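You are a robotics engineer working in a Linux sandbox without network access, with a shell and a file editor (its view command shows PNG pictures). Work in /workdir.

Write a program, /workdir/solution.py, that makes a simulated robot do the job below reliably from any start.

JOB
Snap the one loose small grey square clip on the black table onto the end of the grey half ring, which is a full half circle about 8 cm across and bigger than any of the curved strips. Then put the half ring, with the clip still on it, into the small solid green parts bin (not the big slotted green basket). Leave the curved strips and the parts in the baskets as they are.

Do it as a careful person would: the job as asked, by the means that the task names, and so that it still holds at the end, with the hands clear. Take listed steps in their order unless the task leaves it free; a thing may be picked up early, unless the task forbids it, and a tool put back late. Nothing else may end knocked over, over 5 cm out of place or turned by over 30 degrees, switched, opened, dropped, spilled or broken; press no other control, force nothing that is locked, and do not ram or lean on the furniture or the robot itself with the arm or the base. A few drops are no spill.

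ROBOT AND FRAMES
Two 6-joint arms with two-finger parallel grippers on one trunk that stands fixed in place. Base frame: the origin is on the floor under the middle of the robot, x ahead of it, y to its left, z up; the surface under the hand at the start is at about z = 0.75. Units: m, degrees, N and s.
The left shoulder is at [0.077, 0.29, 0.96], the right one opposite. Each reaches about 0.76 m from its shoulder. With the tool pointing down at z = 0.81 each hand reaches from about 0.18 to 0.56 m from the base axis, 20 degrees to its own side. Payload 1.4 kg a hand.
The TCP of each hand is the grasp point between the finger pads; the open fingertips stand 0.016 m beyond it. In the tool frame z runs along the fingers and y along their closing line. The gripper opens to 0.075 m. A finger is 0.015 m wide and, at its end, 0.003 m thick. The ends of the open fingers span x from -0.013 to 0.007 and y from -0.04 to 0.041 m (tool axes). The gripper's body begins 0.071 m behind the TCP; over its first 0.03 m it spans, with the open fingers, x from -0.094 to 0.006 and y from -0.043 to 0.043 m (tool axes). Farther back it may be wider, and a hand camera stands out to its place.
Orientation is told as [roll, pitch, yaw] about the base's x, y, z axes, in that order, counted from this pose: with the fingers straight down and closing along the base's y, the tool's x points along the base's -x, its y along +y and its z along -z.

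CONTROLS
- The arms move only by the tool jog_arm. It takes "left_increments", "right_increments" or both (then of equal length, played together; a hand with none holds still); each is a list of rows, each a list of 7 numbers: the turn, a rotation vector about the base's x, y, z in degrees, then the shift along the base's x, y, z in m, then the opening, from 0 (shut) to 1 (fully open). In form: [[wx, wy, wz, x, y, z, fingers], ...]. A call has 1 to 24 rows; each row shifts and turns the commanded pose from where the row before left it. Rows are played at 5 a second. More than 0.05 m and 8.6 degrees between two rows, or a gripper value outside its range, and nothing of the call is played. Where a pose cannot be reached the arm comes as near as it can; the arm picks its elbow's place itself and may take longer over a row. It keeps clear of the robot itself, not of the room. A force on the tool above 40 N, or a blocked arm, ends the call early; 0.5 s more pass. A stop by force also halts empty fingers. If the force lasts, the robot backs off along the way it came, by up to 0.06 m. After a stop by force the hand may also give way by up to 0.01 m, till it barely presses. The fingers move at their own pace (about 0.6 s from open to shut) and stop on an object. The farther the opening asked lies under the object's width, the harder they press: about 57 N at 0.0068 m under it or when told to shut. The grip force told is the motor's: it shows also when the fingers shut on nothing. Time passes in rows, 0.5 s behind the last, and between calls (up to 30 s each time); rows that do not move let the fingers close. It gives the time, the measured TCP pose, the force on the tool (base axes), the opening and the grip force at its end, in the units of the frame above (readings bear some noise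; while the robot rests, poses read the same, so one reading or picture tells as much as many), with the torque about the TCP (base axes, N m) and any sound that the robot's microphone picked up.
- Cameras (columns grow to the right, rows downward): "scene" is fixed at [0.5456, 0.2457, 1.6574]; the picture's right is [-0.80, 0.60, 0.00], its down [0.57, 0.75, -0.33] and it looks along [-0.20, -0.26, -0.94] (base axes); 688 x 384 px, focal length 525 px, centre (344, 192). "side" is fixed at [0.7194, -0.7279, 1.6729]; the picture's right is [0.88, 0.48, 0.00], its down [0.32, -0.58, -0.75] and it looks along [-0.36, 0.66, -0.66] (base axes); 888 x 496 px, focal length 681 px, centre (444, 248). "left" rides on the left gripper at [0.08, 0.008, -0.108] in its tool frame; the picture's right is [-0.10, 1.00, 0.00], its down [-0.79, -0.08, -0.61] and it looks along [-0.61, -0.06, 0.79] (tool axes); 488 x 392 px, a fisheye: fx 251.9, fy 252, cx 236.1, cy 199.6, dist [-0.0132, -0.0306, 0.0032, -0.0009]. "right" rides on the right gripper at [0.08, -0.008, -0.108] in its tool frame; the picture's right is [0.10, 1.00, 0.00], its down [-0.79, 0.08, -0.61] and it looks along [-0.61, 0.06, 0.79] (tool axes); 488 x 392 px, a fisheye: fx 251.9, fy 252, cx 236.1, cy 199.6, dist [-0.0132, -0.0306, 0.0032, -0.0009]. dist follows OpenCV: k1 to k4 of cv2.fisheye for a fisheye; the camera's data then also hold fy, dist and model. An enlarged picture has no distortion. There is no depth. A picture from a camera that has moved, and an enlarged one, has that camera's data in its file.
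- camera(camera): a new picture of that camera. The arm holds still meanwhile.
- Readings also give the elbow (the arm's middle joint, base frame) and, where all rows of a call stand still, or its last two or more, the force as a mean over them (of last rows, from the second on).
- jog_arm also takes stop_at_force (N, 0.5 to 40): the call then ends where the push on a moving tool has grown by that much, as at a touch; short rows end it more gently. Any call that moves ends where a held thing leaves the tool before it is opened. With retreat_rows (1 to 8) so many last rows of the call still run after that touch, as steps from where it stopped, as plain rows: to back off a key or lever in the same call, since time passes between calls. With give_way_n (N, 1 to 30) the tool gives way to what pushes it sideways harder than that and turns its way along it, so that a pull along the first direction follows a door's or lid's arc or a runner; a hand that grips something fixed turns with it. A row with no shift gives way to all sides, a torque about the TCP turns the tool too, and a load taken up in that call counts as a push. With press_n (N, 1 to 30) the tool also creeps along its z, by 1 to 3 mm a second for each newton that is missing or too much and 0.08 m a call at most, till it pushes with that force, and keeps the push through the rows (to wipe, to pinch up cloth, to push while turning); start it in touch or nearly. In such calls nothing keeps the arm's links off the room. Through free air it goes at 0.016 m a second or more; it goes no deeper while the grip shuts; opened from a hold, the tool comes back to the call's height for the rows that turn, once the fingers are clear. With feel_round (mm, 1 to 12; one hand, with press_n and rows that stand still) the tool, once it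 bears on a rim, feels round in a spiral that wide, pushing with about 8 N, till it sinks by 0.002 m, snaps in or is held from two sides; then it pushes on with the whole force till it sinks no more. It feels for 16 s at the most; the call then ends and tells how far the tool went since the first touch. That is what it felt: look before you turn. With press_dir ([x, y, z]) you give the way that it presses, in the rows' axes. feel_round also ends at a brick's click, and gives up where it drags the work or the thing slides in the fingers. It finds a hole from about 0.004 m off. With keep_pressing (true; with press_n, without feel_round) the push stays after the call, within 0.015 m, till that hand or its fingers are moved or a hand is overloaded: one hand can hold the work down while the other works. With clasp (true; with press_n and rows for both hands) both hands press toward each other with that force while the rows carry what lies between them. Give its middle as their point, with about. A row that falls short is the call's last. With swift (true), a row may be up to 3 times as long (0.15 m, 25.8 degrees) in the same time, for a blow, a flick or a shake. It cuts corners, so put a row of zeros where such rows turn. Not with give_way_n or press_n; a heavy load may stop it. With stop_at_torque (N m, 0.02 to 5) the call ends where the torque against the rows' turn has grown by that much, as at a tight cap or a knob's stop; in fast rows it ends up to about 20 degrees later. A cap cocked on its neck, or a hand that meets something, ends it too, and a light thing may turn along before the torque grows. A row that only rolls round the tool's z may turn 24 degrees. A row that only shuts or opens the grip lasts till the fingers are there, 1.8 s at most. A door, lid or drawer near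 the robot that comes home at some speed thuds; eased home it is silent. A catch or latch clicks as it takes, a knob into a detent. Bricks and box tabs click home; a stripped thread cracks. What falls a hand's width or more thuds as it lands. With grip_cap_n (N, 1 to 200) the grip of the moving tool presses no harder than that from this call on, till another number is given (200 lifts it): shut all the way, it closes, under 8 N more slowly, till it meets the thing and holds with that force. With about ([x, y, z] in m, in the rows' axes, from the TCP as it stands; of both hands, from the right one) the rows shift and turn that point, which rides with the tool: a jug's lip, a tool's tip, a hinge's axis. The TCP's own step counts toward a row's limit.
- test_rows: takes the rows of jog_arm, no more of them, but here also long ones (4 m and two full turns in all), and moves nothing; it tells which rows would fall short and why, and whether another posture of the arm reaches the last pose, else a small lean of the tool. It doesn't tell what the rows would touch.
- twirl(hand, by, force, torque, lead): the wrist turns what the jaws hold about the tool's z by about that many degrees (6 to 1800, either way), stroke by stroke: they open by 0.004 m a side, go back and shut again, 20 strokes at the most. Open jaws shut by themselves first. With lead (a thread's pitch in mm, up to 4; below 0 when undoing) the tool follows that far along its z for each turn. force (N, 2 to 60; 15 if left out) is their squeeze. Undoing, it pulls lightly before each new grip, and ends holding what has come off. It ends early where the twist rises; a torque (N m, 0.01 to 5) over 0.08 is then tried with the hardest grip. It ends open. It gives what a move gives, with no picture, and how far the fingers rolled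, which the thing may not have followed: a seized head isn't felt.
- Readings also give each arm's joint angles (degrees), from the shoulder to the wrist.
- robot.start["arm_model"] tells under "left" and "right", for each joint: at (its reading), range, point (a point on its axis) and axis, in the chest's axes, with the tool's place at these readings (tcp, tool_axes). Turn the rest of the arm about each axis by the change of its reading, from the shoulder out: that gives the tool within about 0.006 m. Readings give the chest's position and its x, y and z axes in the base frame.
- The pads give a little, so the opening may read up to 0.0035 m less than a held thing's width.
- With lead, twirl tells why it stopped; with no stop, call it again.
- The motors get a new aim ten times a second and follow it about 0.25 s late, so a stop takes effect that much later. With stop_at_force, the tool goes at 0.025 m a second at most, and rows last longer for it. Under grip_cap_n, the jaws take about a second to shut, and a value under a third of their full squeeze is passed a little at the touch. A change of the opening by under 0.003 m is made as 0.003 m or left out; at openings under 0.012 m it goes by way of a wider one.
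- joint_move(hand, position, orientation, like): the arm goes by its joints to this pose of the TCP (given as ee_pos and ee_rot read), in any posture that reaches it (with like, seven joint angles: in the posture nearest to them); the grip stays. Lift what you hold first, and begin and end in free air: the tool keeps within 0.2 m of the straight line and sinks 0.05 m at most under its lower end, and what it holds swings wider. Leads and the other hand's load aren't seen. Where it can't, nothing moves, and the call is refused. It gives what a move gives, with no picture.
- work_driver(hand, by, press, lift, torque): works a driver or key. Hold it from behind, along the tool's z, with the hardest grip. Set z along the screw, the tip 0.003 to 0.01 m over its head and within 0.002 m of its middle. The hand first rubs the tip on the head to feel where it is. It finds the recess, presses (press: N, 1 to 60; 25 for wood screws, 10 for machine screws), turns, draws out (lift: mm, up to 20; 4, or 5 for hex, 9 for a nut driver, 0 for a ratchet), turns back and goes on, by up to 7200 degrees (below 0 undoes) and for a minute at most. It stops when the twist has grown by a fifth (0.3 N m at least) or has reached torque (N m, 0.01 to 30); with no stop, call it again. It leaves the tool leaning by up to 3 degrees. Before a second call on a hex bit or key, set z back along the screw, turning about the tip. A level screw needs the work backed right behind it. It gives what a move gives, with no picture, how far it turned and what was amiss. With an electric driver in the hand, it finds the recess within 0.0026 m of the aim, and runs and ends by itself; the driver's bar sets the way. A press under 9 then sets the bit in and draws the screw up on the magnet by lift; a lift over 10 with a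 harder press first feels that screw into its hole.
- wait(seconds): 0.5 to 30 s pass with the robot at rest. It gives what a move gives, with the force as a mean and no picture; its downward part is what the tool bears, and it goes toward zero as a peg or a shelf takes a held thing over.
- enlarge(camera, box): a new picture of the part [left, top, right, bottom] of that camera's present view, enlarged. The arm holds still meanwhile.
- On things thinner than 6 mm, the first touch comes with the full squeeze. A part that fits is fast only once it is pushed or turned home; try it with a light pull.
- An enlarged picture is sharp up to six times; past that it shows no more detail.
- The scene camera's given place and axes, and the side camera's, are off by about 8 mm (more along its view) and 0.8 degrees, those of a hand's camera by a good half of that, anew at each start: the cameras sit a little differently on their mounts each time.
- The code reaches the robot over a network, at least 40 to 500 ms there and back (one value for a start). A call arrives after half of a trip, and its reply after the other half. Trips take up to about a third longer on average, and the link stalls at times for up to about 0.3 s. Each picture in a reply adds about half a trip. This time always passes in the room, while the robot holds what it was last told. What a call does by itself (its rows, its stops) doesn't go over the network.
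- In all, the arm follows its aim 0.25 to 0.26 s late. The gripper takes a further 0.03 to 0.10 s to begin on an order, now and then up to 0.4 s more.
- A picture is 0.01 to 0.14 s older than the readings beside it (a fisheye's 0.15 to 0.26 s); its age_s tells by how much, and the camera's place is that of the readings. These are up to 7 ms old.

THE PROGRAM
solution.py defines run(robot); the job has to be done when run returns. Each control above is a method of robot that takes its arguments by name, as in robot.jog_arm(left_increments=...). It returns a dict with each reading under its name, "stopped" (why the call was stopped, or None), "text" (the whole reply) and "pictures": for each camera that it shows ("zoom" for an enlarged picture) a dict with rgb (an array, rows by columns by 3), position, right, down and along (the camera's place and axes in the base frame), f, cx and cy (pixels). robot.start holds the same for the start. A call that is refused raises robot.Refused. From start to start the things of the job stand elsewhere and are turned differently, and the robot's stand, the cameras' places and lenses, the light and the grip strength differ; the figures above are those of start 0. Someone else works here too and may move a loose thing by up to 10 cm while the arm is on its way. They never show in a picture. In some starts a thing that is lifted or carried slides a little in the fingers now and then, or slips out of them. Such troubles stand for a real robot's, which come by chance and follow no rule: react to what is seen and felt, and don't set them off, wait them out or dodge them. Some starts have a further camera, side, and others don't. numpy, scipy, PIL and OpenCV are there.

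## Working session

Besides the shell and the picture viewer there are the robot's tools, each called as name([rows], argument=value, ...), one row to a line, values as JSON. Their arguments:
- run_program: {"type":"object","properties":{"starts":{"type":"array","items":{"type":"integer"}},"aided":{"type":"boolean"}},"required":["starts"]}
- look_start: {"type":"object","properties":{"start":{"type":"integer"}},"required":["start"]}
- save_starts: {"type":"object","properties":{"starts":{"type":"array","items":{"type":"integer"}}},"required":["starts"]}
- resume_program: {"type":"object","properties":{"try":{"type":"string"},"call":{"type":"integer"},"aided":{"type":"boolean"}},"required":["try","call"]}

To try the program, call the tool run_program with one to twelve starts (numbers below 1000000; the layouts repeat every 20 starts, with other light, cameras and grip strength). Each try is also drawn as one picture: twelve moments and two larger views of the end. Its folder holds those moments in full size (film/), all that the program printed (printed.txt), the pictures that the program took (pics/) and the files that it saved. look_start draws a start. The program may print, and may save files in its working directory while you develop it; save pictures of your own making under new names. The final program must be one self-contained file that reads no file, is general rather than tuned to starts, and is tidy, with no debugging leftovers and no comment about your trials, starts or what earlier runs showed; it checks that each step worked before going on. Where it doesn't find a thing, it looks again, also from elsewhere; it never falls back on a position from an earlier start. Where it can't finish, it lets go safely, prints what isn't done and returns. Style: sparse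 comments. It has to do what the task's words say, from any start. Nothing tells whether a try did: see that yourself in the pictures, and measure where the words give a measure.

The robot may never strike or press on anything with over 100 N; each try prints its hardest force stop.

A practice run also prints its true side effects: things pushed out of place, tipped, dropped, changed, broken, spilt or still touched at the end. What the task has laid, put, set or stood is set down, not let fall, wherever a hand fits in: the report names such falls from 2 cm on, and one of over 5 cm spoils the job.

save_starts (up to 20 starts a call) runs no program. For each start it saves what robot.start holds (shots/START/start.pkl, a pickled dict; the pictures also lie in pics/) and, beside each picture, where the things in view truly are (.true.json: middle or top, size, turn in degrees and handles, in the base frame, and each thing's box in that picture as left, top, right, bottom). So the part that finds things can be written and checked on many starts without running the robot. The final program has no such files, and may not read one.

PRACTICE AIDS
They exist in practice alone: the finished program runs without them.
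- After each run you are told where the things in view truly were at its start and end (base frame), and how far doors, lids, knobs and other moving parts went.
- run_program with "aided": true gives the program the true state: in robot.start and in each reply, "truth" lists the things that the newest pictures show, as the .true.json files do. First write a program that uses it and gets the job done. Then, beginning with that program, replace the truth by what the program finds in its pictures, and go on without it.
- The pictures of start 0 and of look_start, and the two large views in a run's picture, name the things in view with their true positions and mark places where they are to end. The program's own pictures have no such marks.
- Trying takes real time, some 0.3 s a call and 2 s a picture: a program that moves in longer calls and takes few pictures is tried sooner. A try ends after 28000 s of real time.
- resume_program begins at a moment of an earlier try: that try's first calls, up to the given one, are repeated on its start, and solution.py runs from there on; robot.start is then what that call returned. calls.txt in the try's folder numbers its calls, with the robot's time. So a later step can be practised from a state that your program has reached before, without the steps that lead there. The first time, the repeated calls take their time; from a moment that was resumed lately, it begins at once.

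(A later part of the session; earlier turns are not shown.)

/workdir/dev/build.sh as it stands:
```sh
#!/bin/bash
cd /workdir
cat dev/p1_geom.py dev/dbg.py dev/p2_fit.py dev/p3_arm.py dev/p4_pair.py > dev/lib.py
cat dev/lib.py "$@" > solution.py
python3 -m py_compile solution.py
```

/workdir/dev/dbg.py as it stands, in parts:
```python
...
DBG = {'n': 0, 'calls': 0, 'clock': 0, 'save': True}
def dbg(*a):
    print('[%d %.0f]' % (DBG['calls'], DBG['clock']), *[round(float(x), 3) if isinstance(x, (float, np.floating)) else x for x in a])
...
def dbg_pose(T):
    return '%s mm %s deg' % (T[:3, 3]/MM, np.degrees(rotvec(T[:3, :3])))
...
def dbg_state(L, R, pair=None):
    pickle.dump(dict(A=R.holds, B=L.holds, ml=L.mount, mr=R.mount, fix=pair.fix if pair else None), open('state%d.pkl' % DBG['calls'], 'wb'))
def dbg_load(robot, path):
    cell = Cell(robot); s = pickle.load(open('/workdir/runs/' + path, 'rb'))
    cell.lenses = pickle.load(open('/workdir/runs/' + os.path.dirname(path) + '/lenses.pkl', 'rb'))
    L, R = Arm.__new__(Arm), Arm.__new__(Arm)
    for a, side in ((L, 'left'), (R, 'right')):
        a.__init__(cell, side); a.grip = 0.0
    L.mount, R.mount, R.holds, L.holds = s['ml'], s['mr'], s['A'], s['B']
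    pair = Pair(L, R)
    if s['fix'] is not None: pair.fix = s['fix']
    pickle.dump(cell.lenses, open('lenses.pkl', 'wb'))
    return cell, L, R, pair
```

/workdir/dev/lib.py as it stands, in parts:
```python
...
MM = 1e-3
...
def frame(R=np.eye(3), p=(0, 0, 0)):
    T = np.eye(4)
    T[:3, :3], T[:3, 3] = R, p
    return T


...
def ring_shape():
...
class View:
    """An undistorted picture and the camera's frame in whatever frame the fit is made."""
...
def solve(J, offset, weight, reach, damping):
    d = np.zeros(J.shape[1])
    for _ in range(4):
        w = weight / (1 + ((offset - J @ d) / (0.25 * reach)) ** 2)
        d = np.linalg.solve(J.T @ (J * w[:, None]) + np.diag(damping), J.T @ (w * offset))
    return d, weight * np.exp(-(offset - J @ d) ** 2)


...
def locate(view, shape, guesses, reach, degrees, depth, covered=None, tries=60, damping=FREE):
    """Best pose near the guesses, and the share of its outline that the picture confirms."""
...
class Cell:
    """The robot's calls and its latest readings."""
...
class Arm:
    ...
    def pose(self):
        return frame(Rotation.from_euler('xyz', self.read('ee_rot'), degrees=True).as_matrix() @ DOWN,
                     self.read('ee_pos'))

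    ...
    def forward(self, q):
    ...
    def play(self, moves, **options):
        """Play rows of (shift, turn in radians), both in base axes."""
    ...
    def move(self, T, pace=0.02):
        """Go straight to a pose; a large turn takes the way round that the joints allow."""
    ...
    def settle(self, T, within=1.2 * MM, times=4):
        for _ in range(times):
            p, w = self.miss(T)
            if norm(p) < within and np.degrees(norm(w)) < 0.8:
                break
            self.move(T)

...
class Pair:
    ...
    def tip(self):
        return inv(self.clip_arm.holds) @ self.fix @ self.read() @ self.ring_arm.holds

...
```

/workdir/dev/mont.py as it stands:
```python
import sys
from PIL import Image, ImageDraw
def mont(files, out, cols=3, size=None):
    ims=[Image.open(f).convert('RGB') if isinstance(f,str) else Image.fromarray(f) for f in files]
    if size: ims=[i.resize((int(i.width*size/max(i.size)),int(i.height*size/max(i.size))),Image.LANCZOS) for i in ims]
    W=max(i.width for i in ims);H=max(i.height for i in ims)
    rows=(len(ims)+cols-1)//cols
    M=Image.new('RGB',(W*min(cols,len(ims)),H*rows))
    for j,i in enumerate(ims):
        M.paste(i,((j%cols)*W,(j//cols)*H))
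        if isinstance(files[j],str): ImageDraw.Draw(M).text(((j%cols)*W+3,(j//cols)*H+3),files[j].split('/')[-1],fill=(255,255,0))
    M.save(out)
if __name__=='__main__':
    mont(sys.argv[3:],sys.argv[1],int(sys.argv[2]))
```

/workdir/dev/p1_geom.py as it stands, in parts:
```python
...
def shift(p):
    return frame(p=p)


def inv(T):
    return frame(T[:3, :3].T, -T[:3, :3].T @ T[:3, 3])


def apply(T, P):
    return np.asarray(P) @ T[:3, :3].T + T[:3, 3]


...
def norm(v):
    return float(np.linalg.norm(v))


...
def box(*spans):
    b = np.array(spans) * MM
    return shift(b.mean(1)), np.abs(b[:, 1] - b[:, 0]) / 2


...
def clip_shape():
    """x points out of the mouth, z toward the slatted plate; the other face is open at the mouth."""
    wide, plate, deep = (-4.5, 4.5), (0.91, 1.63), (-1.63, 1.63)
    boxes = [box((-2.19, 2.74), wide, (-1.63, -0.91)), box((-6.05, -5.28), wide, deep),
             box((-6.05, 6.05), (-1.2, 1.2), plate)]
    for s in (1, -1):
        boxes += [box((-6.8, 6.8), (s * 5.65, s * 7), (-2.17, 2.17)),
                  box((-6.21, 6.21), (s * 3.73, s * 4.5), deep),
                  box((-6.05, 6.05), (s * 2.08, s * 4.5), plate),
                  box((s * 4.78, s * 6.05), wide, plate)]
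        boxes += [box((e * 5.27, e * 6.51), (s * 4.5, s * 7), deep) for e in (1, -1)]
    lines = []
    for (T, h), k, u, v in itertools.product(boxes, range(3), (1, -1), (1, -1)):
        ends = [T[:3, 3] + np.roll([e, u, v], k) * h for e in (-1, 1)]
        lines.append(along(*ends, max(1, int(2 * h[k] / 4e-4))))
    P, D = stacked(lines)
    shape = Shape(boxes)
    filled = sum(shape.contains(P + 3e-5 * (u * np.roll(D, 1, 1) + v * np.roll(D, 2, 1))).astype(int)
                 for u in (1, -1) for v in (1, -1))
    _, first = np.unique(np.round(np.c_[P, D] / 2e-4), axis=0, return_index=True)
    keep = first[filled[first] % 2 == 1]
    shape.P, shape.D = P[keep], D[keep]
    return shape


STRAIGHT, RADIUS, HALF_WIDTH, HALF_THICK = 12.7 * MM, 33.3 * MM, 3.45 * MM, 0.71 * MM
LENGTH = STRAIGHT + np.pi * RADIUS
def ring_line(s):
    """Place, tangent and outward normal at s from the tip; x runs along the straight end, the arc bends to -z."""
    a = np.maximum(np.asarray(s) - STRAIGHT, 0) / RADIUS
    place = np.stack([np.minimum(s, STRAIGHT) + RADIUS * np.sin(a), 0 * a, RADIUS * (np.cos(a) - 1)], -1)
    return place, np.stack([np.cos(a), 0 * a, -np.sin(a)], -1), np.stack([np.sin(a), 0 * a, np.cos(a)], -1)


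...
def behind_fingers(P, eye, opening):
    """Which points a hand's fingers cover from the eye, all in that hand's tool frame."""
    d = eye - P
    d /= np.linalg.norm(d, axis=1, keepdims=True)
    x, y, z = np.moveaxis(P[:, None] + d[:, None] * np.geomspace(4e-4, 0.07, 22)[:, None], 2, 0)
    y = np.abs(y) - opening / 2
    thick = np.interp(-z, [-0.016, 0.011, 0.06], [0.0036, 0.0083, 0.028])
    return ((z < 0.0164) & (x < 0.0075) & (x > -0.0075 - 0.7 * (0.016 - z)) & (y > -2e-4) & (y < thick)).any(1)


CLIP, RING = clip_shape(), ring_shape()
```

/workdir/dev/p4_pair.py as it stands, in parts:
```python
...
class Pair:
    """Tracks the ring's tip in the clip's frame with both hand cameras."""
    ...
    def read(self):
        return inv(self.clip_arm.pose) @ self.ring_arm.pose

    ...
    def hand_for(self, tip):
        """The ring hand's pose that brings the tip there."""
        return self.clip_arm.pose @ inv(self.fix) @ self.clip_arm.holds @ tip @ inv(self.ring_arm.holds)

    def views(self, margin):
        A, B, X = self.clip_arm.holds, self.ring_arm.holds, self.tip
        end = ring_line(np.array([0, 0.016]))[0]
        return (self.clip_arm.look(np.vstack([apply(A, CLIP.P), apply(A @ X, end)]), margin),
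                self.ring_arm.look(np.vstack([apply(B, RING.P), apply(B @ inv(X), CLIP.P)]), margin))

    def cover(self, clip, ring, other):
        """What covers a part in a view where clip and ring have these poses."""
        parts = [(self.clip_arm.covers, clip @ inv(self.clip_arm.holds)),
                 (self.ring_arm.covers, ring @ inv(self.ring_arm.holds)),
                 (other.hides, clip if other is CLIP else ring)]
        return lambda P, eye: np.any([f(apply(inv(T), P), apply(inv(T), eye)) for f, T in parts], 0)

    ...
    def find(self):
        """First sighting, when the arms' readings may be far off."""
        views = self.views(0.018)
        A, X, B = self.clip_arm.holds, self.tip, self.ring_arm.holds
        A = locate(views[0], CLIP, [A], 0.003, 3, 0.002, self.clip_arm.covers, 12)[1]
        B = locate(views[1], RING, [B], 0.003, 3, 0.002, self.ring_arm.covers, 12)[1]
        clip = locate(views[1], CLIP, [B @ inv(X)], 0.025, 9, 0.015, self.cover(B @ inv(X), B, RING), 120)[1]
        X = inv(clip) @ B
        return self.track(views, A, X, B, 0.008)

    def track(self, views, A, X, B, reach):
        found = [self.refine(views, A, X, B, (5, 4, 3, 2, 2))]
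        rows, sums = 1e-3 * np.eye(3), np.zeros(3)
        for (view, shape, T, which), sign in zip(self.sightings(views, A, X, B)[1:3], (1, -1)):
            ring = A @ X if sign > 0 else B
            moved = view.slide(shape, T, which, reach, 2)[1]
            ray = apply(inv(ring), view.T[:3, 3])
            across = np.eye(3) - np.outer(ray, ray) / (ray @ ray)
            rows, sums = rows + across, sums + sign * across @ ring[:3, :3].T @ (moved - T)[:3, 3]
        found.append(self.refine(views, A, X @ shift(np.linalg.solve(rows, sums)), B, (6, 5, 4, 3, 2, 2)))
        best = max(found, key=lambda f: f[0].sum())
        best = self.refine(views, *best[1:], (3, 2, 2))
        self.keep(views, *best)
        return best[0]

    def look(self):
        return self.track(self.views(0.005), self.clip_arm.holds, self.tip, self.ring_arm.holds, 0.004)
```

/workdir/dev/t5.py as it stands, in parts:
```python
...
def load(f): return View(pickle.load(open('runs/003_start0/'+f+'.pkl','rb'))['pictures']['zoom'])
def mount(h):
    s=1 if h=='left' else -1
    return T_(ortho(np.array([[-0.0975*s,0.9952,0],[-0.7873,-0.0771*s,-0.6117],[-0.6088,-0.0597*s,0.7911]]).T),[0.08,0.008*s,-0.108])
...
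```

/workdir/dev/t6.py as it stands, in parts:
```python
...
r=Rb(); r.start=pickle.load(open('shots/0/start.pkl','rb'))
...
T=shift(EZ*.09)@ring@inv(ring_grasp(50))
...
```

View /tmp/m.png

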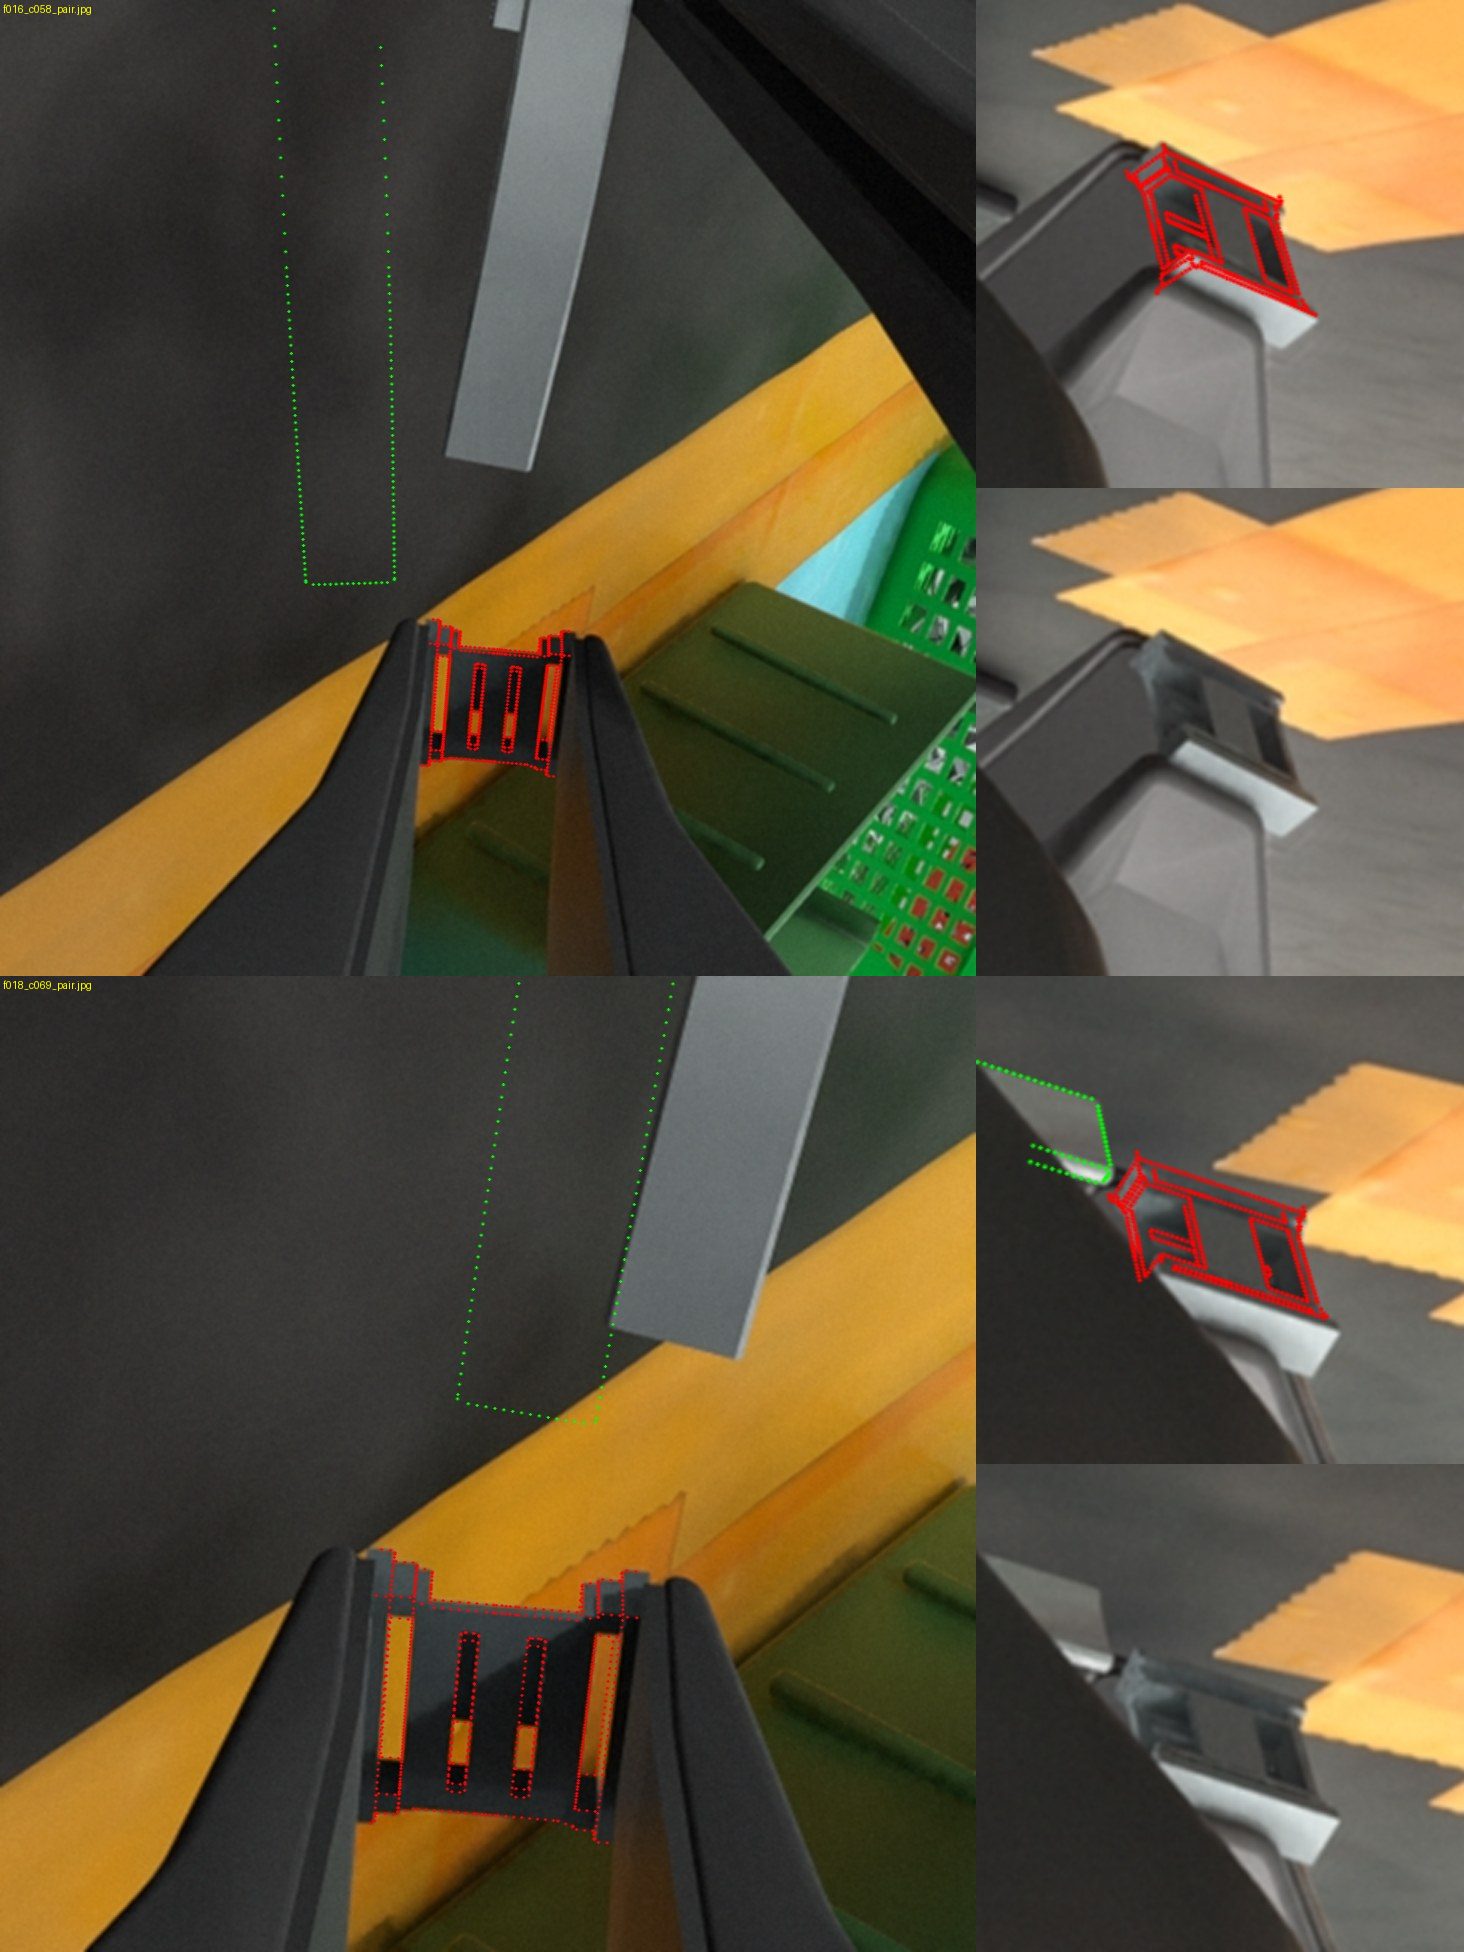

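```bash
cd /workdir; cat >> dev/dbg.py <<'E'
def dbg_dump(pair, views):
    if DBG['save']: pickle.dump(dict(views=[(dict(rgb=v.rgb, f=v.f, cx=v.centre[0], cy=v.centre[1]), v.T) for v in views], A=pair.clip_arm.holds, B=pair.ring_arm.holds, X=pair.tip,
        oa=pair.clip_arm.opening, ob=pair.ring_arm.opening, read=pair.read()), open('views%03d.pkl' % DBG['calls'], 'wb'))
class FakeArm:
    def __init__(s, holds, opening): s.holds, s.opening = holds, opening
    def covers(s, P, eye): return behind_fingers(P, eye, s.opening)
def dbg_replay(path):
    d = pickle.load(open(path, 'rb'))
    pair = Pair(FakeArm(d['B'], d['ob']), FakeArm(d['A'], d['oa']))
    pair.read = lambda: d['read']; pair.fix = d['A'] @ d['X'] @ inv(d['B']) @ inv(d['read'])
    pair.views = lambda *a: [View(*v) for v in d['views']]
    return pair
E
python3 - <<'E'
s=open('/workdir/dev/p4_pair.py').read()
a=s.index("    def views(self"); b=s.index("    def cover(self")
s=s[:a]+'''    def views(self, margin, length):
        A, B, X = self.clip_arm.holds, self.ring_arm.holds, self.tip
        strip = ring_line(np.linspace(0, length, 8))[0]
        views = (self.clip_arm.look(np.vstack([apply(A, CLIP.P), apply(A @ X, strip)]), margin),
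                 self.ring_arm.look(np.vstack([apply(B, RING.P), apply(B @ inv(X), CLIP.P)]), margin))
        dbg_dump(self, views)  # dbg
        return views

'''+s[b:]
a=s.index("        views = self.views(0.018)"); b=s.index("    def track(")
s=s[:a]+'''        views = self.views(0.015, LENGTH)
        A, X, B = self.clip_arm.holds, self.tip, self.ring_arm.holds
        A = locate(views[0], CLIP, [A], 0.003, 3, 0.002, self.clip_arm.covers, 12)[1]
        B = locate(views[1], RING, [B], 0.003, 3, 0.002, self.ring_arm.covers, 12)[1]
        ring = locate(views[0], RING, [A @ X], 0.025, 9, 0.015, self.cover(A, A @ X, CLIP), 180)[1]
        return self.track(views, A, inv(A) @ ring, B, 0.008)

'''+s[b:]
s=s.replace("self.views(0.005)","self.views(0.005, LENGTH)")
open('/workdir/dev/p4_pair.py','w').write(s)
s=open('/workdir/dev/p1_geom.py').read()
s=s.replace("(z < 0.0164) &","(z < 0.0158) &")
open('/workdir/dev/p1_geom.py','w').write(s)
E
cat > dev/e2.py <<'E'


def run(robot):
    cell, L, R, pair = dbg_load(robot, '008_start0/state56.pkl')
    pair.find()
    for x, z in ((0.022, 0.003), (0.016, -0.002), (0.011, -0.003)):
        L.settle(pair.hand_for(shift([x, 0, z])))
        dbg('read', dbg_pose(pair.tip))
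        pair.look()
    dbg_state(L, R, pair)
E
dev/build.sh dev/e2.py
```

```text
(no output)
```

resume_program(try="runs/008_start0", call=56)

```text
start 0: the program ran to its end; ended at 80 s after 16 calls; force stops 0; side effects: half ring is still touched; clip is still touched; picture: runs/009_start0/film.png
truly, at the start (base frame, m): half ring middle [0.402, -0.025, 0.754], turned -103.0 degrees; green spare bin middle [0.527, 0.166, 0.787], turned -178.0 degrees; grey clip middle [0.377, -0.17, 0.752], turned -90.0 degrees; counter key middle [0.429, -0.29, 0.808], slid to -0.0 (shut 0.0, open 0.006); tally counter middle [0.425, -0.29, 0.773], turned -90.0 degrees; reset knob middle [0.427, -0.319, 0.78], turned to -0.0 degrees (shut 0.0, open 360.0)
truly, at the end (base frame, m): half ring middle [0.303, 0.009, 0.8], turned -82.0 degrees; green spare bin middle [0.527, 0.166, 0.787], turned -178.0 degrees; grey clip middle [0.337, -0.021, 0.823], turned -82.0 degrees; counter key middle [0.429, -0.29, 0.808], slid to -0.0 (shut 0.0, open 0.006); tally counter middle [0.425, -0.29, 0.773], turned -90.0 degrees; reset knob middle [0.427, -0.319, 0.78], turned to -0.0 degrees (shut 0.0, open 360.0); curved strip middle [0.682, 0.041, 0.751], turned -147.0 degrees; small screwdriver middle [0.666, -0.235, 0.757], turned -140.0 degrees; curved strip middle [0.744, 0.004, 0.76], turned 150.0 degrees; short curved strip middle [0.748, -0.028, 0.751], turned 18.0 degrees; short curved strip middle [0.729, 0.083, 0.754], turned 159.0 degrees; long curved strip middle [0.737, 0.059, 0.767], turned 125.0 degrees; short curved strip middle [0.745, 0.025, 0.756], turned -32.0 degrees; short curved strip middle [0.743, 0.043, 0.756], turned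 -37.0 degrees; short curved strip middle [0.722, 0.118, 0.756], turned 145.0 degrees; short curved strip middle [0.754, 0.013, 0.761], turned -109.0 degrees
truly, parts that move: counter key slides from 0 (shut) to 6 (open) mm: -0 at the start, -0 to -0 on the way, -0 at the end; reset knob turns from 0 (shut) to 360 (open) degrees: -0 at the start, -0 to -0 on the way, -0 at the end; parts scale tare button slides from 0 (shut) to 2 (open) mm: -0 at the start, -0 to -0 on the way, -0 at the end
[2 0] pair [0.7  0.87 0.44 0.77] X [27.77  2.35  7.98] mm [ 1.7  -5.19 -6.6 ] deg
[4 73] read [22.39 -0.1   2.51] mm [ 0.2   0.01 -0.04] deg
[6 73] pair [0.73 0.98 0.59 0.73] X [22.02  0.77  1.33] mm [-0.31  0.26  0.06] deg
[10 77] read [14.34 -1.07 -0.12] mm [0.45 0.16 0.06] deg
[12 77] pair [0.72 0.9  0.61 0.7 ] X [15.15 -1.72  1.24] mm [ 0.23  0.11 -0.09] deg
[14 80] read [11.65 -0.03 -3.35] mm [-0.21  0.14  0.08] deg
[16 80] pair [0.71 0.89 0.62 0.74] X [11.92  0.02 -3.04] mm [-0.06  0.48  0.2 ] deg
```

```bash
cd /workdir; ls runs/009_start0/*pair*; python3 dev/mont.py /tmp/m.png 1 runs/009_start0/*c016_pair*
```

```text
runs/009_start0/f004_c002_pair.jpg
runs/009_start0/f005_c006_pair.jpg
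runs/009_start0/f006_c012_pair.jpg
runs/009_start0/f007_c016_pair.jpg
```

View /tmp/m.png

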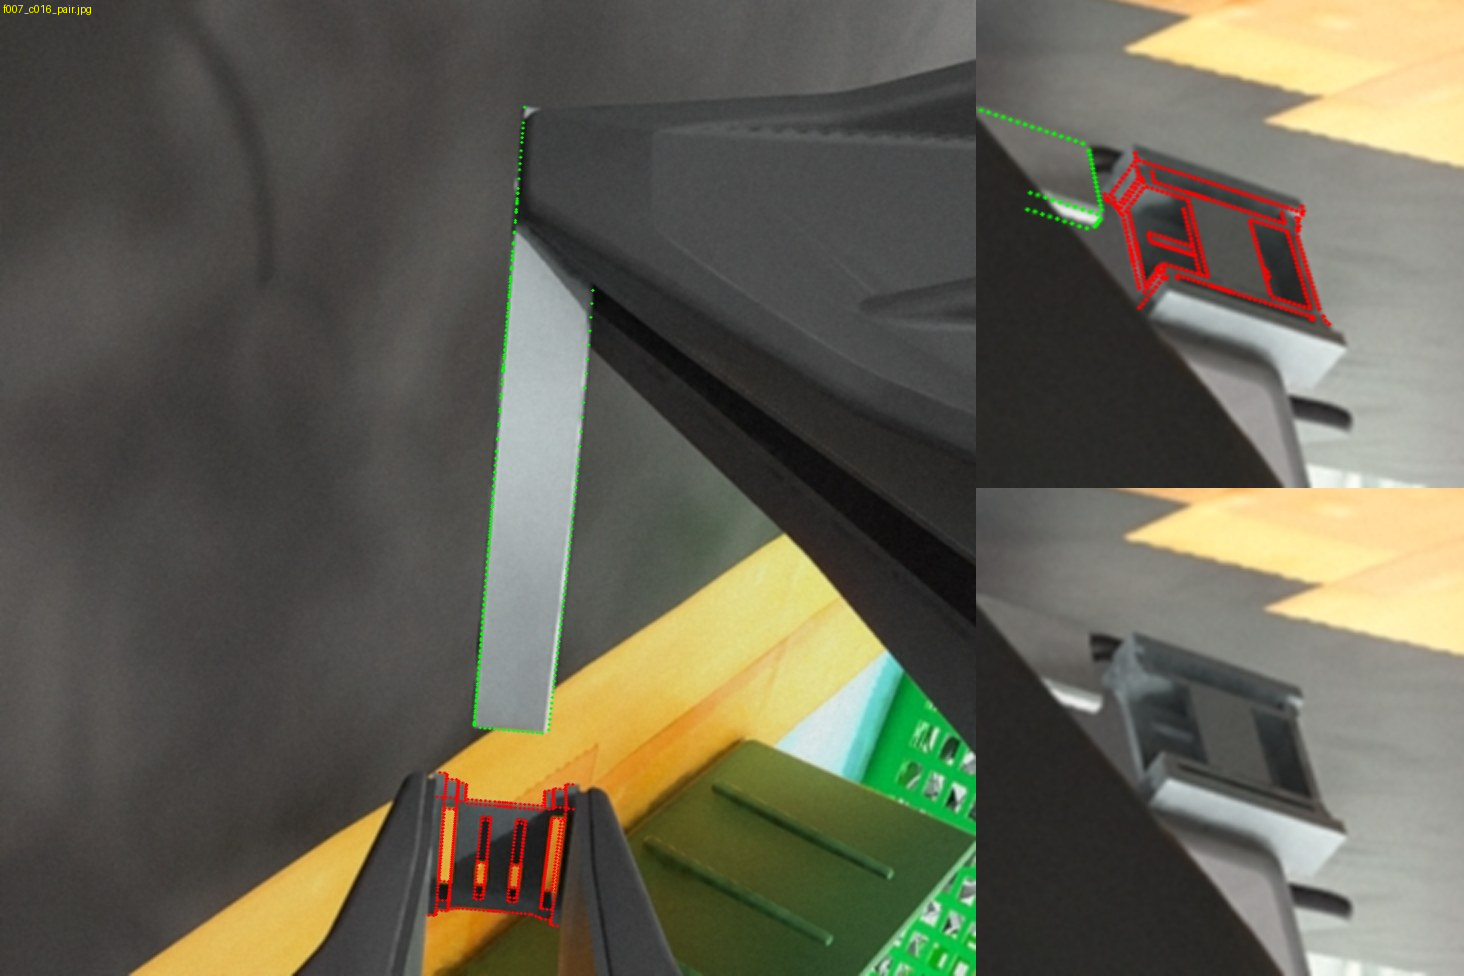

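```bash
cd /workdir; grep -A12 '"grey clip"' shots/0/pics/*scene.true.json | tr -d ' \n' | head -c 400; echo; grep -A12 '"half ring"' shots/0/pics/*scene.true.json | tr -d ' \n' | head -c 400; echo; cat > dev/t7.py <<'E'
import sys; sys.path.insert(0,'dev')
import lib
from lib import *
DBG['save']=False
import glob, copy
base=copy.deepcopy(CLIP)
def setscale(k):
    CLIP.P=base.P*k; CLIP.half=base.half*k; CLIP.into=base.into.copy(); CLIP.into[:,:3,3]*=k
lib.dbg_pair=lambda *a:None
for k in (1.0,1.01,1.02,1.03,1.04):
  for hw in (3.35,3.45,3.55):
    setscale(k); lib.HALF_WIDTH=hw*MM; r=lib.ring_shape(); RING.P,RING.D,RING.half,RING.into=r.P,r.D,r.half,r.into
    out=[];xs=[]
    for f in sorted(glob.glob('runs/009_start0/views0*.pkl'))[1:]:
        p=dbg_replay(f); 
        # scale the guess along the right ray
        eye=p.views()[0].T[:3,3]; A=p.clip_arm.holds; X=p.tip
        p.clip_arm.holds=frame(A[:3,:3],eye+(A[:3,3]-eye)*k); p.fix=p.clip_arm.holds@X@inv(p.ring_arm.holds)@inv(p.read())
        s=p.look(); s=p.look(); out.append(s); xs.append(p.tip[:3,3]/MM)
    print(k,hw,np.mean(out,0).round(3).tolist(),round(np.mean(out),4),xs[-1],p.clip_arm.holds[:3,3]/MM)
E
python3 dev/t7.py
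```

```text
{"time_s":0.0,"things":[{"name":"halfring","centre":[0.402,-0.025,0.754],"size":[0.007,0.068,0.047],"yaw":-103.0,"tilt":90,"foot_top_z":[0.75,0.757],"box":[297,178,330,213]},{"name":"greensparebin","centre":[0.527,0.166,0.787],"size":[0.11,0.17,0.075],"yaw":-178.0,"tilt":0,"foot_top_z":[0.75,0.825],"handles":[[0.524,0.248,0.787]],"box":[262,260,380,384]},{"name":"greyclip","centre":[0.377,-0.17,0.
{"time_s":0.0,"things":[{"name":"halfring","centre":[0.402,-0.025,0.754],"size":[0.007,0.068,0.047],"yaw":-103.0,"tilt":90,"foot_top_z":[0.75,0.757],"box":[297,178,330,213]},{"name":"greensparebin","centre":[0.527,0.166,0.787],"size":[0.11,0.17,0.075],"yaw":-178.0,"tilt":0,"foot_top_z":[0.75,0.825],"handles":[[0.524,0.248,0.787]],"box":[262,260,380,384]},{"name":"greyclip","centre":[0.377,-0.17,0.
1.0 3.35 [0.692, 0.867, 0.588, 0.743] 0.7225 [11.89  0.06 -2.98] [ 1.08 -0.14 11.59]
1.0 3.45 [0.718, 0.917, 0.611, 0.726] 0.7429 [11.91  0.02 -3.04] [ 0.29 -0.11 12.74]
1.0 3.55 [0.702, 0.893, 0.656, 0.717] 0.7419 [11.92  0.01 -3.09] [-0.6  -0.07 14.05]
1.01 3.35 [0.699, 0.843, 0.642, 0.752] 0.7341 [12.02  0.11 -3.  ] [ 0.23 -0.09 12.86]
1.01 3.45 [0.711, 0.904, 0.677, 0.737] 0.7571 [12.01  0.03 -3.04] [-0.13 -0.09 13.38]
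1.01 3.55 [0.709, 0.901, 0.674, 0.722] 0.7515 [12.04  0.01 -3.07] [-1.08 -0.05 14.78]
1.02 3.35 [0.706, 0.841, 0.691, 0.758] 0.7488 [12.17  0.22 -3.13] [-1.86 -0.01 15.94]
1.02 3.45 [0.711, 0.876, 0.692, 0.744] 0.7559 [12.14  0.03 -3.03] [-0.7  -0.05 14.25]
1.02 3.55 [0.718, 0.904, 0.69, 0.731] 0.7608 [12.15  0.01 -3.06] [-1.63 -0.02 15.61]
1.03 3.35 [0.709, 0.802, 0.693, 0.756] 0.74 [12.29  0.21 -3.12] [-2.47  0.02 16.86]
1.03 3.45 [0.702, 0.853, 0.694, 0.75] 0.7496 [12.25  0.02 -3.05] [-1.31 -0.02 15.17]
1.03 3.55 [0.719, 0.905, 0.696, 0.729] 0.7622 [12.27 -0.   -3.06] [-2.12  0.   16.36]
1.04 3.35 [0.718, 0.876, 0.67, 0.752] 0.754 [12.41  0.22 -3.1 ] [-3.01  0.04 17.67]
1.04 3.45 [0.703, 0.796, 0.673, 0.748] 0.7299 [12.39  0.05 -3.1 ] [-2.19  0.02 16.49]
1.04 3.55 [0.715, 0.884, 0.681, 0.721] 0.75 [12.39 -0.02 -3.07] [-2.59  0.03 17.07]
```

```bash
cd /workdir; python3 - <<'E'
s=open('/workdir/dev/p1_geom.py').read()
a=s.index("    wide, plate, deep ="); b=s.index("    lines = []\n    for (T, h)")
s=s[:a]+'''    wide, plate, deep = (-4.6, 4.6), (0.93, 1.67), (-1.67, 1.67)
    boxes = [box((-2.24, 2.8), wide, (-1.67, -0.93)), box((-6.18, -5.4), wide, deep),
             box((-6.18, 6.18), (-1.23, 1.23), plate)]
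    for s in (1, -1):
        boxes += [box((-6.95, 6.95), (s * 5.77, s * 7.15), (-2.22, 2.22)),
                  box((-6.35, 6.35), (s * 3.81, s * 4.6), deep),
                  box((-6.18, 6.18), (s * 2.13, s * 4.6), plate),
                  box((s * 4.89, s * 6.18), wide, plate)]
        boxes += [box((e * 5.39, e * 6.65), (s * 4.6, s * 7.15), deep) for e in (1, -1)]
'''+s[b:]
s=s.replace("3.45 * MM, 0.71","3.5 * MM, 0.71")
open('/workdir/dev/p1_geom.py','w').write(s)
E
cat > dev/e2.py <<'E'


def joint_step(arm, j, mm, point):
    T, J = arm.forward(arm.joints)
    c = J[:, j]
    lever = norm(c[:3] + np.cross(c[3:], point - T[:3, 3]))
    return c * mm * MM / lever

def run(robot):
    cell, L, R, pair = dbg_load(robot, '009_start0/state16.pkl')
    A = R.holds; eye = R.mount[:3, 3]; X = pair.tip
    R.holds = frame(A[:3, :3], eye + (A[:3, 3] - eye) * 1.022); pair.fix = R.holds @ X @ inv(L.holds) @ inv(pair.read())
    pair.look()
    L.move(pair.hand_for(shift([0.017, 0, -0.003])))
    pair.look()
    dbg_state(L, R, pair)
    DBG['save'] = False
    global dbg_pair
    dbg_pair = lambda *a: None
    for arm, j in ((L, 3), (L, 4), (L, 5), (R, 3), (R, 4), (L, 0), (R, 0)):
        point = (R.pose @ R.holds)[:3, 3]
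        m = joint_step(arm, j, 0.5 if j != 5 else 0.25, point)
        fix = pair.fix; X0 = pair.tip
        u = (R.pose @ R.holds)[:3, :3].T @ (m[:3] + np.cross(m[3:], point - arm.pose[:3, 3])); u /= norm(u)
        if arm is R: u = -u
        read, seen = [], []
        for k, s in enumerate([1] * 8 + [-1] * 14 + [1] * 6):
            arm.play([m * s])
            read.append(round(float(u @ ((inv(R.holds) @ fix @ pair.read() @ L.holds) - X0)[:3, 3] / MM), 1))
            if k % 2 == 1:
                pair.look(); seen.append(round(float(u @ (pair.tip - X0)[:3, 3] / MM), 1))
        print(arm.side, j, u, 'deg/step %.2f' % np.degrees(norm(m[3:]))); print(' read', *read); print(' seen', *seen)
E
dev/build.sh dev/e2.py
```

```text
(no output)
```

resume_program(try="runs/009_start0", call=16)

```text
start 0: the program ran to its end; ended at 257 s after 398 calls; force stops 0; side effects: none; picture: runs/010_start0/film.png
truly, at the start (base frame, m): half ring middle [0.402, -0.025, 0.754], turned -103.0 degrees; green spare bin middle [0.527, 0.166, 0.787], turned -178.0 degrees; grey clip middle [0.377, -0.17, 0.752], turned -90.0 degrees; counter key middle [0.429, -0.29, 0.808], slid to -0.0 (shut 0.0, open 0.006); tally counter middle [0.425, -0.29, 0.773], turned -90.0 degrees; reset knob middle [0.427, -0.319, 0.78], turned to -0.0 degrees (shut 0.0, open 360.0)
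truly, at the end (base frame, m): half ring middle [0.402, -0.027, 0.754], turned -101.0 degrees; green spare bin middle [0.527, 0.166, 0.787], turned -178.0 degrees; grey clip middle [0.377, -0.17, 0.752], turned -90.0 degrees; counter key middle [0.429, -0.29, 0.808], slid to -0.0 (shut 0.0, open 0.006); tally counter middle [0.425, -0.29, 0.773], turned -90.0 degrees; reset knob middle [0.427, -0.319, 0.78], turned to -0.0 degrees (shut 0.0, open 360.0); parts scale middle [0.5, -0.468, 0.759], turned -90.0 degrees; parts scale tare button middle [0.414, -0.523, 0.769], slid to -0.0 (shut 0.0, open 0.002); small screwdriver middle [0.666, -0.235, 0.757], turned -140.0 degrees
truly, parts that move: counter key slides from 0 (shut) to 6 (open) mm: -0 at the start, -0 to -0 on the way, -0 at the end; reset knob turns from 0 (shut) to 360 (open) degrees: -0 at the start, -0 to -0 on the way, -0 at the end; parts scale tare button slides from 0 (shut) to 2 (open) mm: -0 at the start, -0 to -0 on the way, -0 at the end
[2 0] pair [0.2  0.09 0.03 0.61] X [ -55.22 -137.55 -177.91] mm [-62.82  72.64 -80.07] deg
[6 32] pair [0.16 0.17 0.17 0.07] X [ 15.    -3.56 -15.89] mm [-4.03 -5.83  1.16] deg
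left 3 [ 0.04 -0.33 -0.94] deg/step 0.12
 read -0.1 -0.3 -2.8 -2.8 -1.9 -1.9 -2.0 -2.0 -1.6 -1.6 2.0 2.0 0.3 0.2 2.6 2.7 2.7 1.4 5.4 5.4 3.5 3.5 4.0 4.0 4.5 4.4 3.4 3.4
 seen -0.1 0.4 1.5 2.2 1.9 1.1 3.5 2.7 3.7 3.0 2.6 2.4 2.4 1.7
left 4 [-0.95 -0.3  -0.1 ] deg/step 0.16
 read 0.7 0.4 -3.1 -2.8 -5.1 -5.1 -8.4 -8.5 -8.2 -8.3 -8.6 -8.9 -8.6 -8.5 -9.1 -9.1 -9.2 -9.2 -9.3 -9.4 -9.8 -9.8 -9.6 -9.6 -9.9 -9.6 -9.7 -9.6
 seen -1.5 -2.8 -8.5 -8.1 -8.3 -8.0 -6.6 -9.4 -8.8 -8.6 -8.5 -8.6 -8.6 -8.5
left 5 [ 0.94 -0.13 -0.3 ] deg/step 0.57
 read 0.3 -0.2 0.3 0.4 0.5 0.2 -0.3 -0.2 -0.5 -0.8 -0.5 -1.3 -1.1 -1.6 -0.9 -1.4 -0.7 -1.1 0.1 -0.4 0.4 0.2 1.7 2.0 3.6 4.0 3.4 3.4
 seen -0.3 0.3 0.2 -0.5 -0.5 -2.4 -0.2 -0.1 -0.4 -2.1 -2.5 -2.2 -1.4 -1.6
right 3 [-0.66 -0.31 -0.68] deg/step 0.11
 read -0.8 -0.8 -6.6 -6.6 -11.8 -11.8 -12.3 -12.3 -15.1 -15.1 -21.7 -21.8 -25.6 -25.7 -40.5 -40.6 -37.1 -37.1 -40.3 -40.7 -47.3 -48.3 -49.3 -49.3 -44.7 -44.5 -40.3 -40.4
 seen -1.0 -1.9 -2.4 -2.5 -2.4 -4.4 -5.2 -4.9 -4.9 -5.3 -7.5 -5.8 -6.9 -8.3
right 4 [ 0.27 -0.93  0.26] deg/step 0.12
 read -0.1 0.6 0.7 0.9 3.3 3.3 3.2 3.2 3.7 3.5 3.8 3.8 3.5 3.2 3.5 3.1 2.9 2.8 1.4 1.1 0.1 -0.2 -0.2 -0.3 -0.3 -0.3 -0.5 -0.5
 seen 1.0 2.3 2.2 2.6 2.9 3.1 3.2 2.6 2.0 -0.7 -0.8 -1.9 -4.2 -3.6
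left 0 [0.42 0.45 0.79] deg/step 0.05
 read 0.0 0.3 9.7 10.3 13.1 13.6 14.1 14.2 14.2 14.2 14.7 14.3 14.1 13.9 13.5 13.3 12.7 13.1 11.0 11.1 11.2 11.2 12.3 12.6 12.9 12.9 12.9 13.4
 seen 8.7 10.1 12.9 12.9 12.9 13.0 13.0 12.8 11.9 12.3 11.5 11.9 11.7 11.3
right 0 [-0.31  0.92 -0.22] deg/step 0.10
 read 0.3 0.2 -0.3 0.0 1.9 1.9 1.5 2.3 2.9 2.7 4.7 4.3 6.8 6.6 3.3 3.5 1.6 1.3 1.7 1.2 4.5 4.3 1.8 1.7 2.3 2.5 1.2 1.4
 seen 0.1 -0.3 1.9 3.1 4.0 5.3 4.6 3.7 3.3 5.1 2.2 3.0 1.6 1.7
```

```bash
cd /workdir; tail -3 runs/009_start0/calls.txt; cp runs/009_start0/state16.pkl runs/009_start0/state72.pkl; python3 - <<'E'
s=open('/workdir/dev/dbg.py').read()
s=s.replace("    cell = Cell(robot); s = pickle","    DBG['calls'] = int(path.split('state')[1][:-4])\n    cell = Cell(robot); s = pickle")
open('/workdir/dev/dbg.py','w').write(s)
E
sed -i 's/state16/state72/' dev/e2.py; dev/build.sh dev/e2.py
```

```text
70 79.7 s jog_arm
71 79.8 s enlarge
72 80.0 s enlarge
```

```bash
cd /workdir; python3 - <<'E'
s=open('/workdir/dev/e2.py').read()
s=s.replace("if k % 2 == 1:","if k in (3, 7, 13, 17, 21, 27):").replace("((L, 3), (L, 4), (L, 5), (R, 3), (R, 4), (L, 0), (R, 0))","((L, 3), (L, 4), (R, 3), (R, 4), (R, 0))")
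open('/workdir/dev/e2.py','w').write(s)
E
dev/build.sh dev/e2.py
```

```text
(no output)
```

resume_program(try="runs/009_start0", call=72)

```text
start 0: the program ran to its end; ended at 219 s after 205 calls; force stops 0; side effects: half ring is still touched; clip is still touched; picture: runs/011_start0/film.png
truly, at the start (base frame, m): half ring middle [0.402, -0.025, 0.754], turned -103.0 degrees; green spare bin middle [0.527, 0.166, 0.787], turned -178.0 degrees; grey clip middle [0.377, -0.17, 0.752], turned -90.0 degrees; counter key middle [0.429, -0.29, 0.808], slid to -0.0 (shut 0.0, open 0.006); tally counter middle [0.425, -0.29, 0.773], turned -90.0 degrees; reset knob middle [0.427, -0.319, 0.78], turned to -0.0 degrees (shut 0.0, open 360.0)
truly, at the end (base frame, m): half ring middle [0.302, 0.008, 0.798], turned -83.0 degrees; green spare bin middle [0.527, 0.166, 0.787], turned -178.0 degrees; grey clip middle [0.335, -0.02, 0.821], turned -82.0 degrees; counter key middle [0.429, -0.29, 0.808], slid to -0.0 (shut 0.0, open 0.006); tally counter middle [0.425, -0.29, 0.773], turned -90.0 degrees; reset knob middle [0.427, -0.319, 0.78], turned to -0.0 degrees (shut 0.0, open 360.0); curved strip middle [0.682, 0.041, 0.751], turned -147.0 degrees; small screwdriver middle [0.666, -0.235, 0.757], turned -140.0 degrees; curved strip middle [0.744, 0.004, 0.76], turned 150.0 degrees; short curved strip middle [0.748, -0.028, 0.751], turned 18.0 degrees; short curved strip middle [0.729, 0.083, 0.754], turned 159.0 degrees; long curved strip middle [0.737, 0.059, 0.767], turned 125.0 degrees; short curved strip middle [0.745, 0.025, 0.756], turned -32.0 degrees; short curved strip middle [0.743, 0.043, 0.756], turned -37.0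 degrees; short curved strip middle [0.722, 0.118, 0.756], turned 145.0 degrees; short curved strip middle [0.754, 0.013, 0.761], turned -109.0 degrees
truly, parts that move: counter key slides from 0 (shut) to 6 (open) mm: -0 at the start, -0 to -0 on the way, -0 at the end; reset knob turns from 0 (shut) to 360 (open) degrees: -0 at the start, -0 to -0 on the way, -0 at the end
[74 0] pair [0.68 0.91 0.65 0.72] X [12.09 -0.02 -3.02] mm [-0.41 -0.35  0.1 ] deg
[77 82] pair [0.7  0.87 0.68 0.74] X [11.02  0.02 -1.96] mm [-0.24 -0.39  0.5 ] deg
left 3 [ 0.57  0.08 -0.81] deg/step 0.11
 read 0.9 0.9 2.3 2.2 4.6 7.2 7.2 6.9 7.0 6.9 5.1 5.1 5.1 5.0 4.9 3.6 3.6 3.5 3.3 1.9 0.5 -0.1 0.1 0.4 1.0 0.9 1.0 0.9
 seen 2.2 6.6 5.0 3.4 0.2 0.8
left 4 [-0.77 -0.3  -0.57] deg/step 0.15
 read 0.7 0.7 1.1 1.0 1.2 1.7 2.9 3.1 2.3 2.5 2.5 2.5 1.8 1.2 1.5 0.9 0.2 0.5 -0.0 -0.5 -1.0 -0.6 -0.7 -0.4 -1.0 -0.2 -0.4 -0.6
 seen 0.8 2.5 1.1 0.7 -1.1 -0.3
right 3 [-0.9  -0.42 -0.12] deg/step 0.16
 read 0.5 0.5 1.9 1.6 1.8 1.8 1.9 4.1 3.6 3.6 1.4 1.5 1.5 1.5 1.6 0.0 -0.0 -0.1 -0.3 -0.3 -2.5 -2.5 -2.4 -0.8 -0.9 -0.9 0.7 0.6
 seen 1.5 4.2 1.4 -0.8 -3.0 0.2
right 4 [ 0.56 -0.82  0.13] deg/step 0.16
 read 0.7 1.5 1.6 1.0 0.9 1.0 1.8 1.8 1.8 1.6 1.0 1.3 1.5 1.5 1.3 1.0 0.4 0.2 0.3 -0.8 -0.9 -3.0 -2.7 -2.8 -2.5 -2.5 -2.4 -1.7
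 seen 0.5 1.4 1.7 0.5 -2.6 -1.5
right 0 [-0.69  0.39  0.6 ] deg/step 0.07
 read 0.1 0.1 0.9 1.5 1.5 1.5 1.9 2.5 2.7 2.4 2.2 1.2 1.2 1.2 0.7 0.5 0.3 0.3 -0.1 -0.2 -1.5 -2.6 -2.5 -2.1 -2.1 -1.2 -1.9 -1.9
 seen 1.1 2.1 2.0 1.7 -1.0 -1.3
```

```bash
cd /workdir; cat > dev/e3.py <<'E'


def run(robot):
    cell, L, R, pair = dbg_load(robot, '011_start0/state77.pkl')
    C = (R.pose @ R.holds)[:3, :3]
    def tip(): return pair.tip[:3, 3] / MM
    def mv(v, n=1): return [np.r_[C @ np.array(v) * MM / n, 0, 0, 0]] * n
    L.play(mv([8, 0, 0], 2)); print(tip())
    T, J = L.forward(L.joints)
    lev = np.array([norm(J[:3, j] + np.cross(J[3:, j], (R.pose @ R.holds)[:3, 3] - T[:3, 3])) for j in range(6)])
    print('lev', lev, 'dq for x', np.linalg.solve(J, np.r_[C[:, 0], 0, 0, 0]) * lev, 'y', np.linalg.solve(J, np.r_[C[:, 1], 0, 0, 0]) * lev, 'z', np.linalg.solve(J, np.r_[C[:, 2], 0, 0, 0]) * lev)
    for name, n, size in (('x fast', 2, 20), ('x slow', 8, 20)):
        out = []
        for k in range(6):
            L.play(mv([size, 0, 0], 2) + [np.zeros(6)] + mv([-size, 0, 0], n)); out.append(tip())
        print(name, *out)
    dq = np.sign(np.linalg.solve(J, np.r_[C[:, 0], 0, 0, 0])) * 0.008 / np.maximum(lev, 0.2)
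    m = J @ dq
    print('m', m[:3] @ C / MM, np.degrees(m[3:]))
    for name, n in (('joint fast', 1), ('joint mid', 3), ('joint slow', 8)):
        out = []
        for k in range(6):
            L.play([m / 2] * 2 + [np.zeros(6)] + [-m / n] * n); out.append(tip())
        print(name, *out)
    out = []
    for k in range(6):
        L.play([m + mv([0, 0.3, 0])[0]] + [np.zeros(6)] * 2 + [-m / 3] * 3); out.append(tip())
    print('y ramp', *out)
    out = []
    for k in range(6):
        L.play([m + mv([0, 0, 0.3])[0]] + [np.zeros(6)] * 2 + [-m / 3] * 3); out.append(tip())
    print('z ramp', *out)
    out = []
    for k in range(6):
        L.play([np.zeros(6)]); out.append(tip())
    print('still', *out)
E
dev/build.sh dev/e3.py
```

```text
(no output)
```

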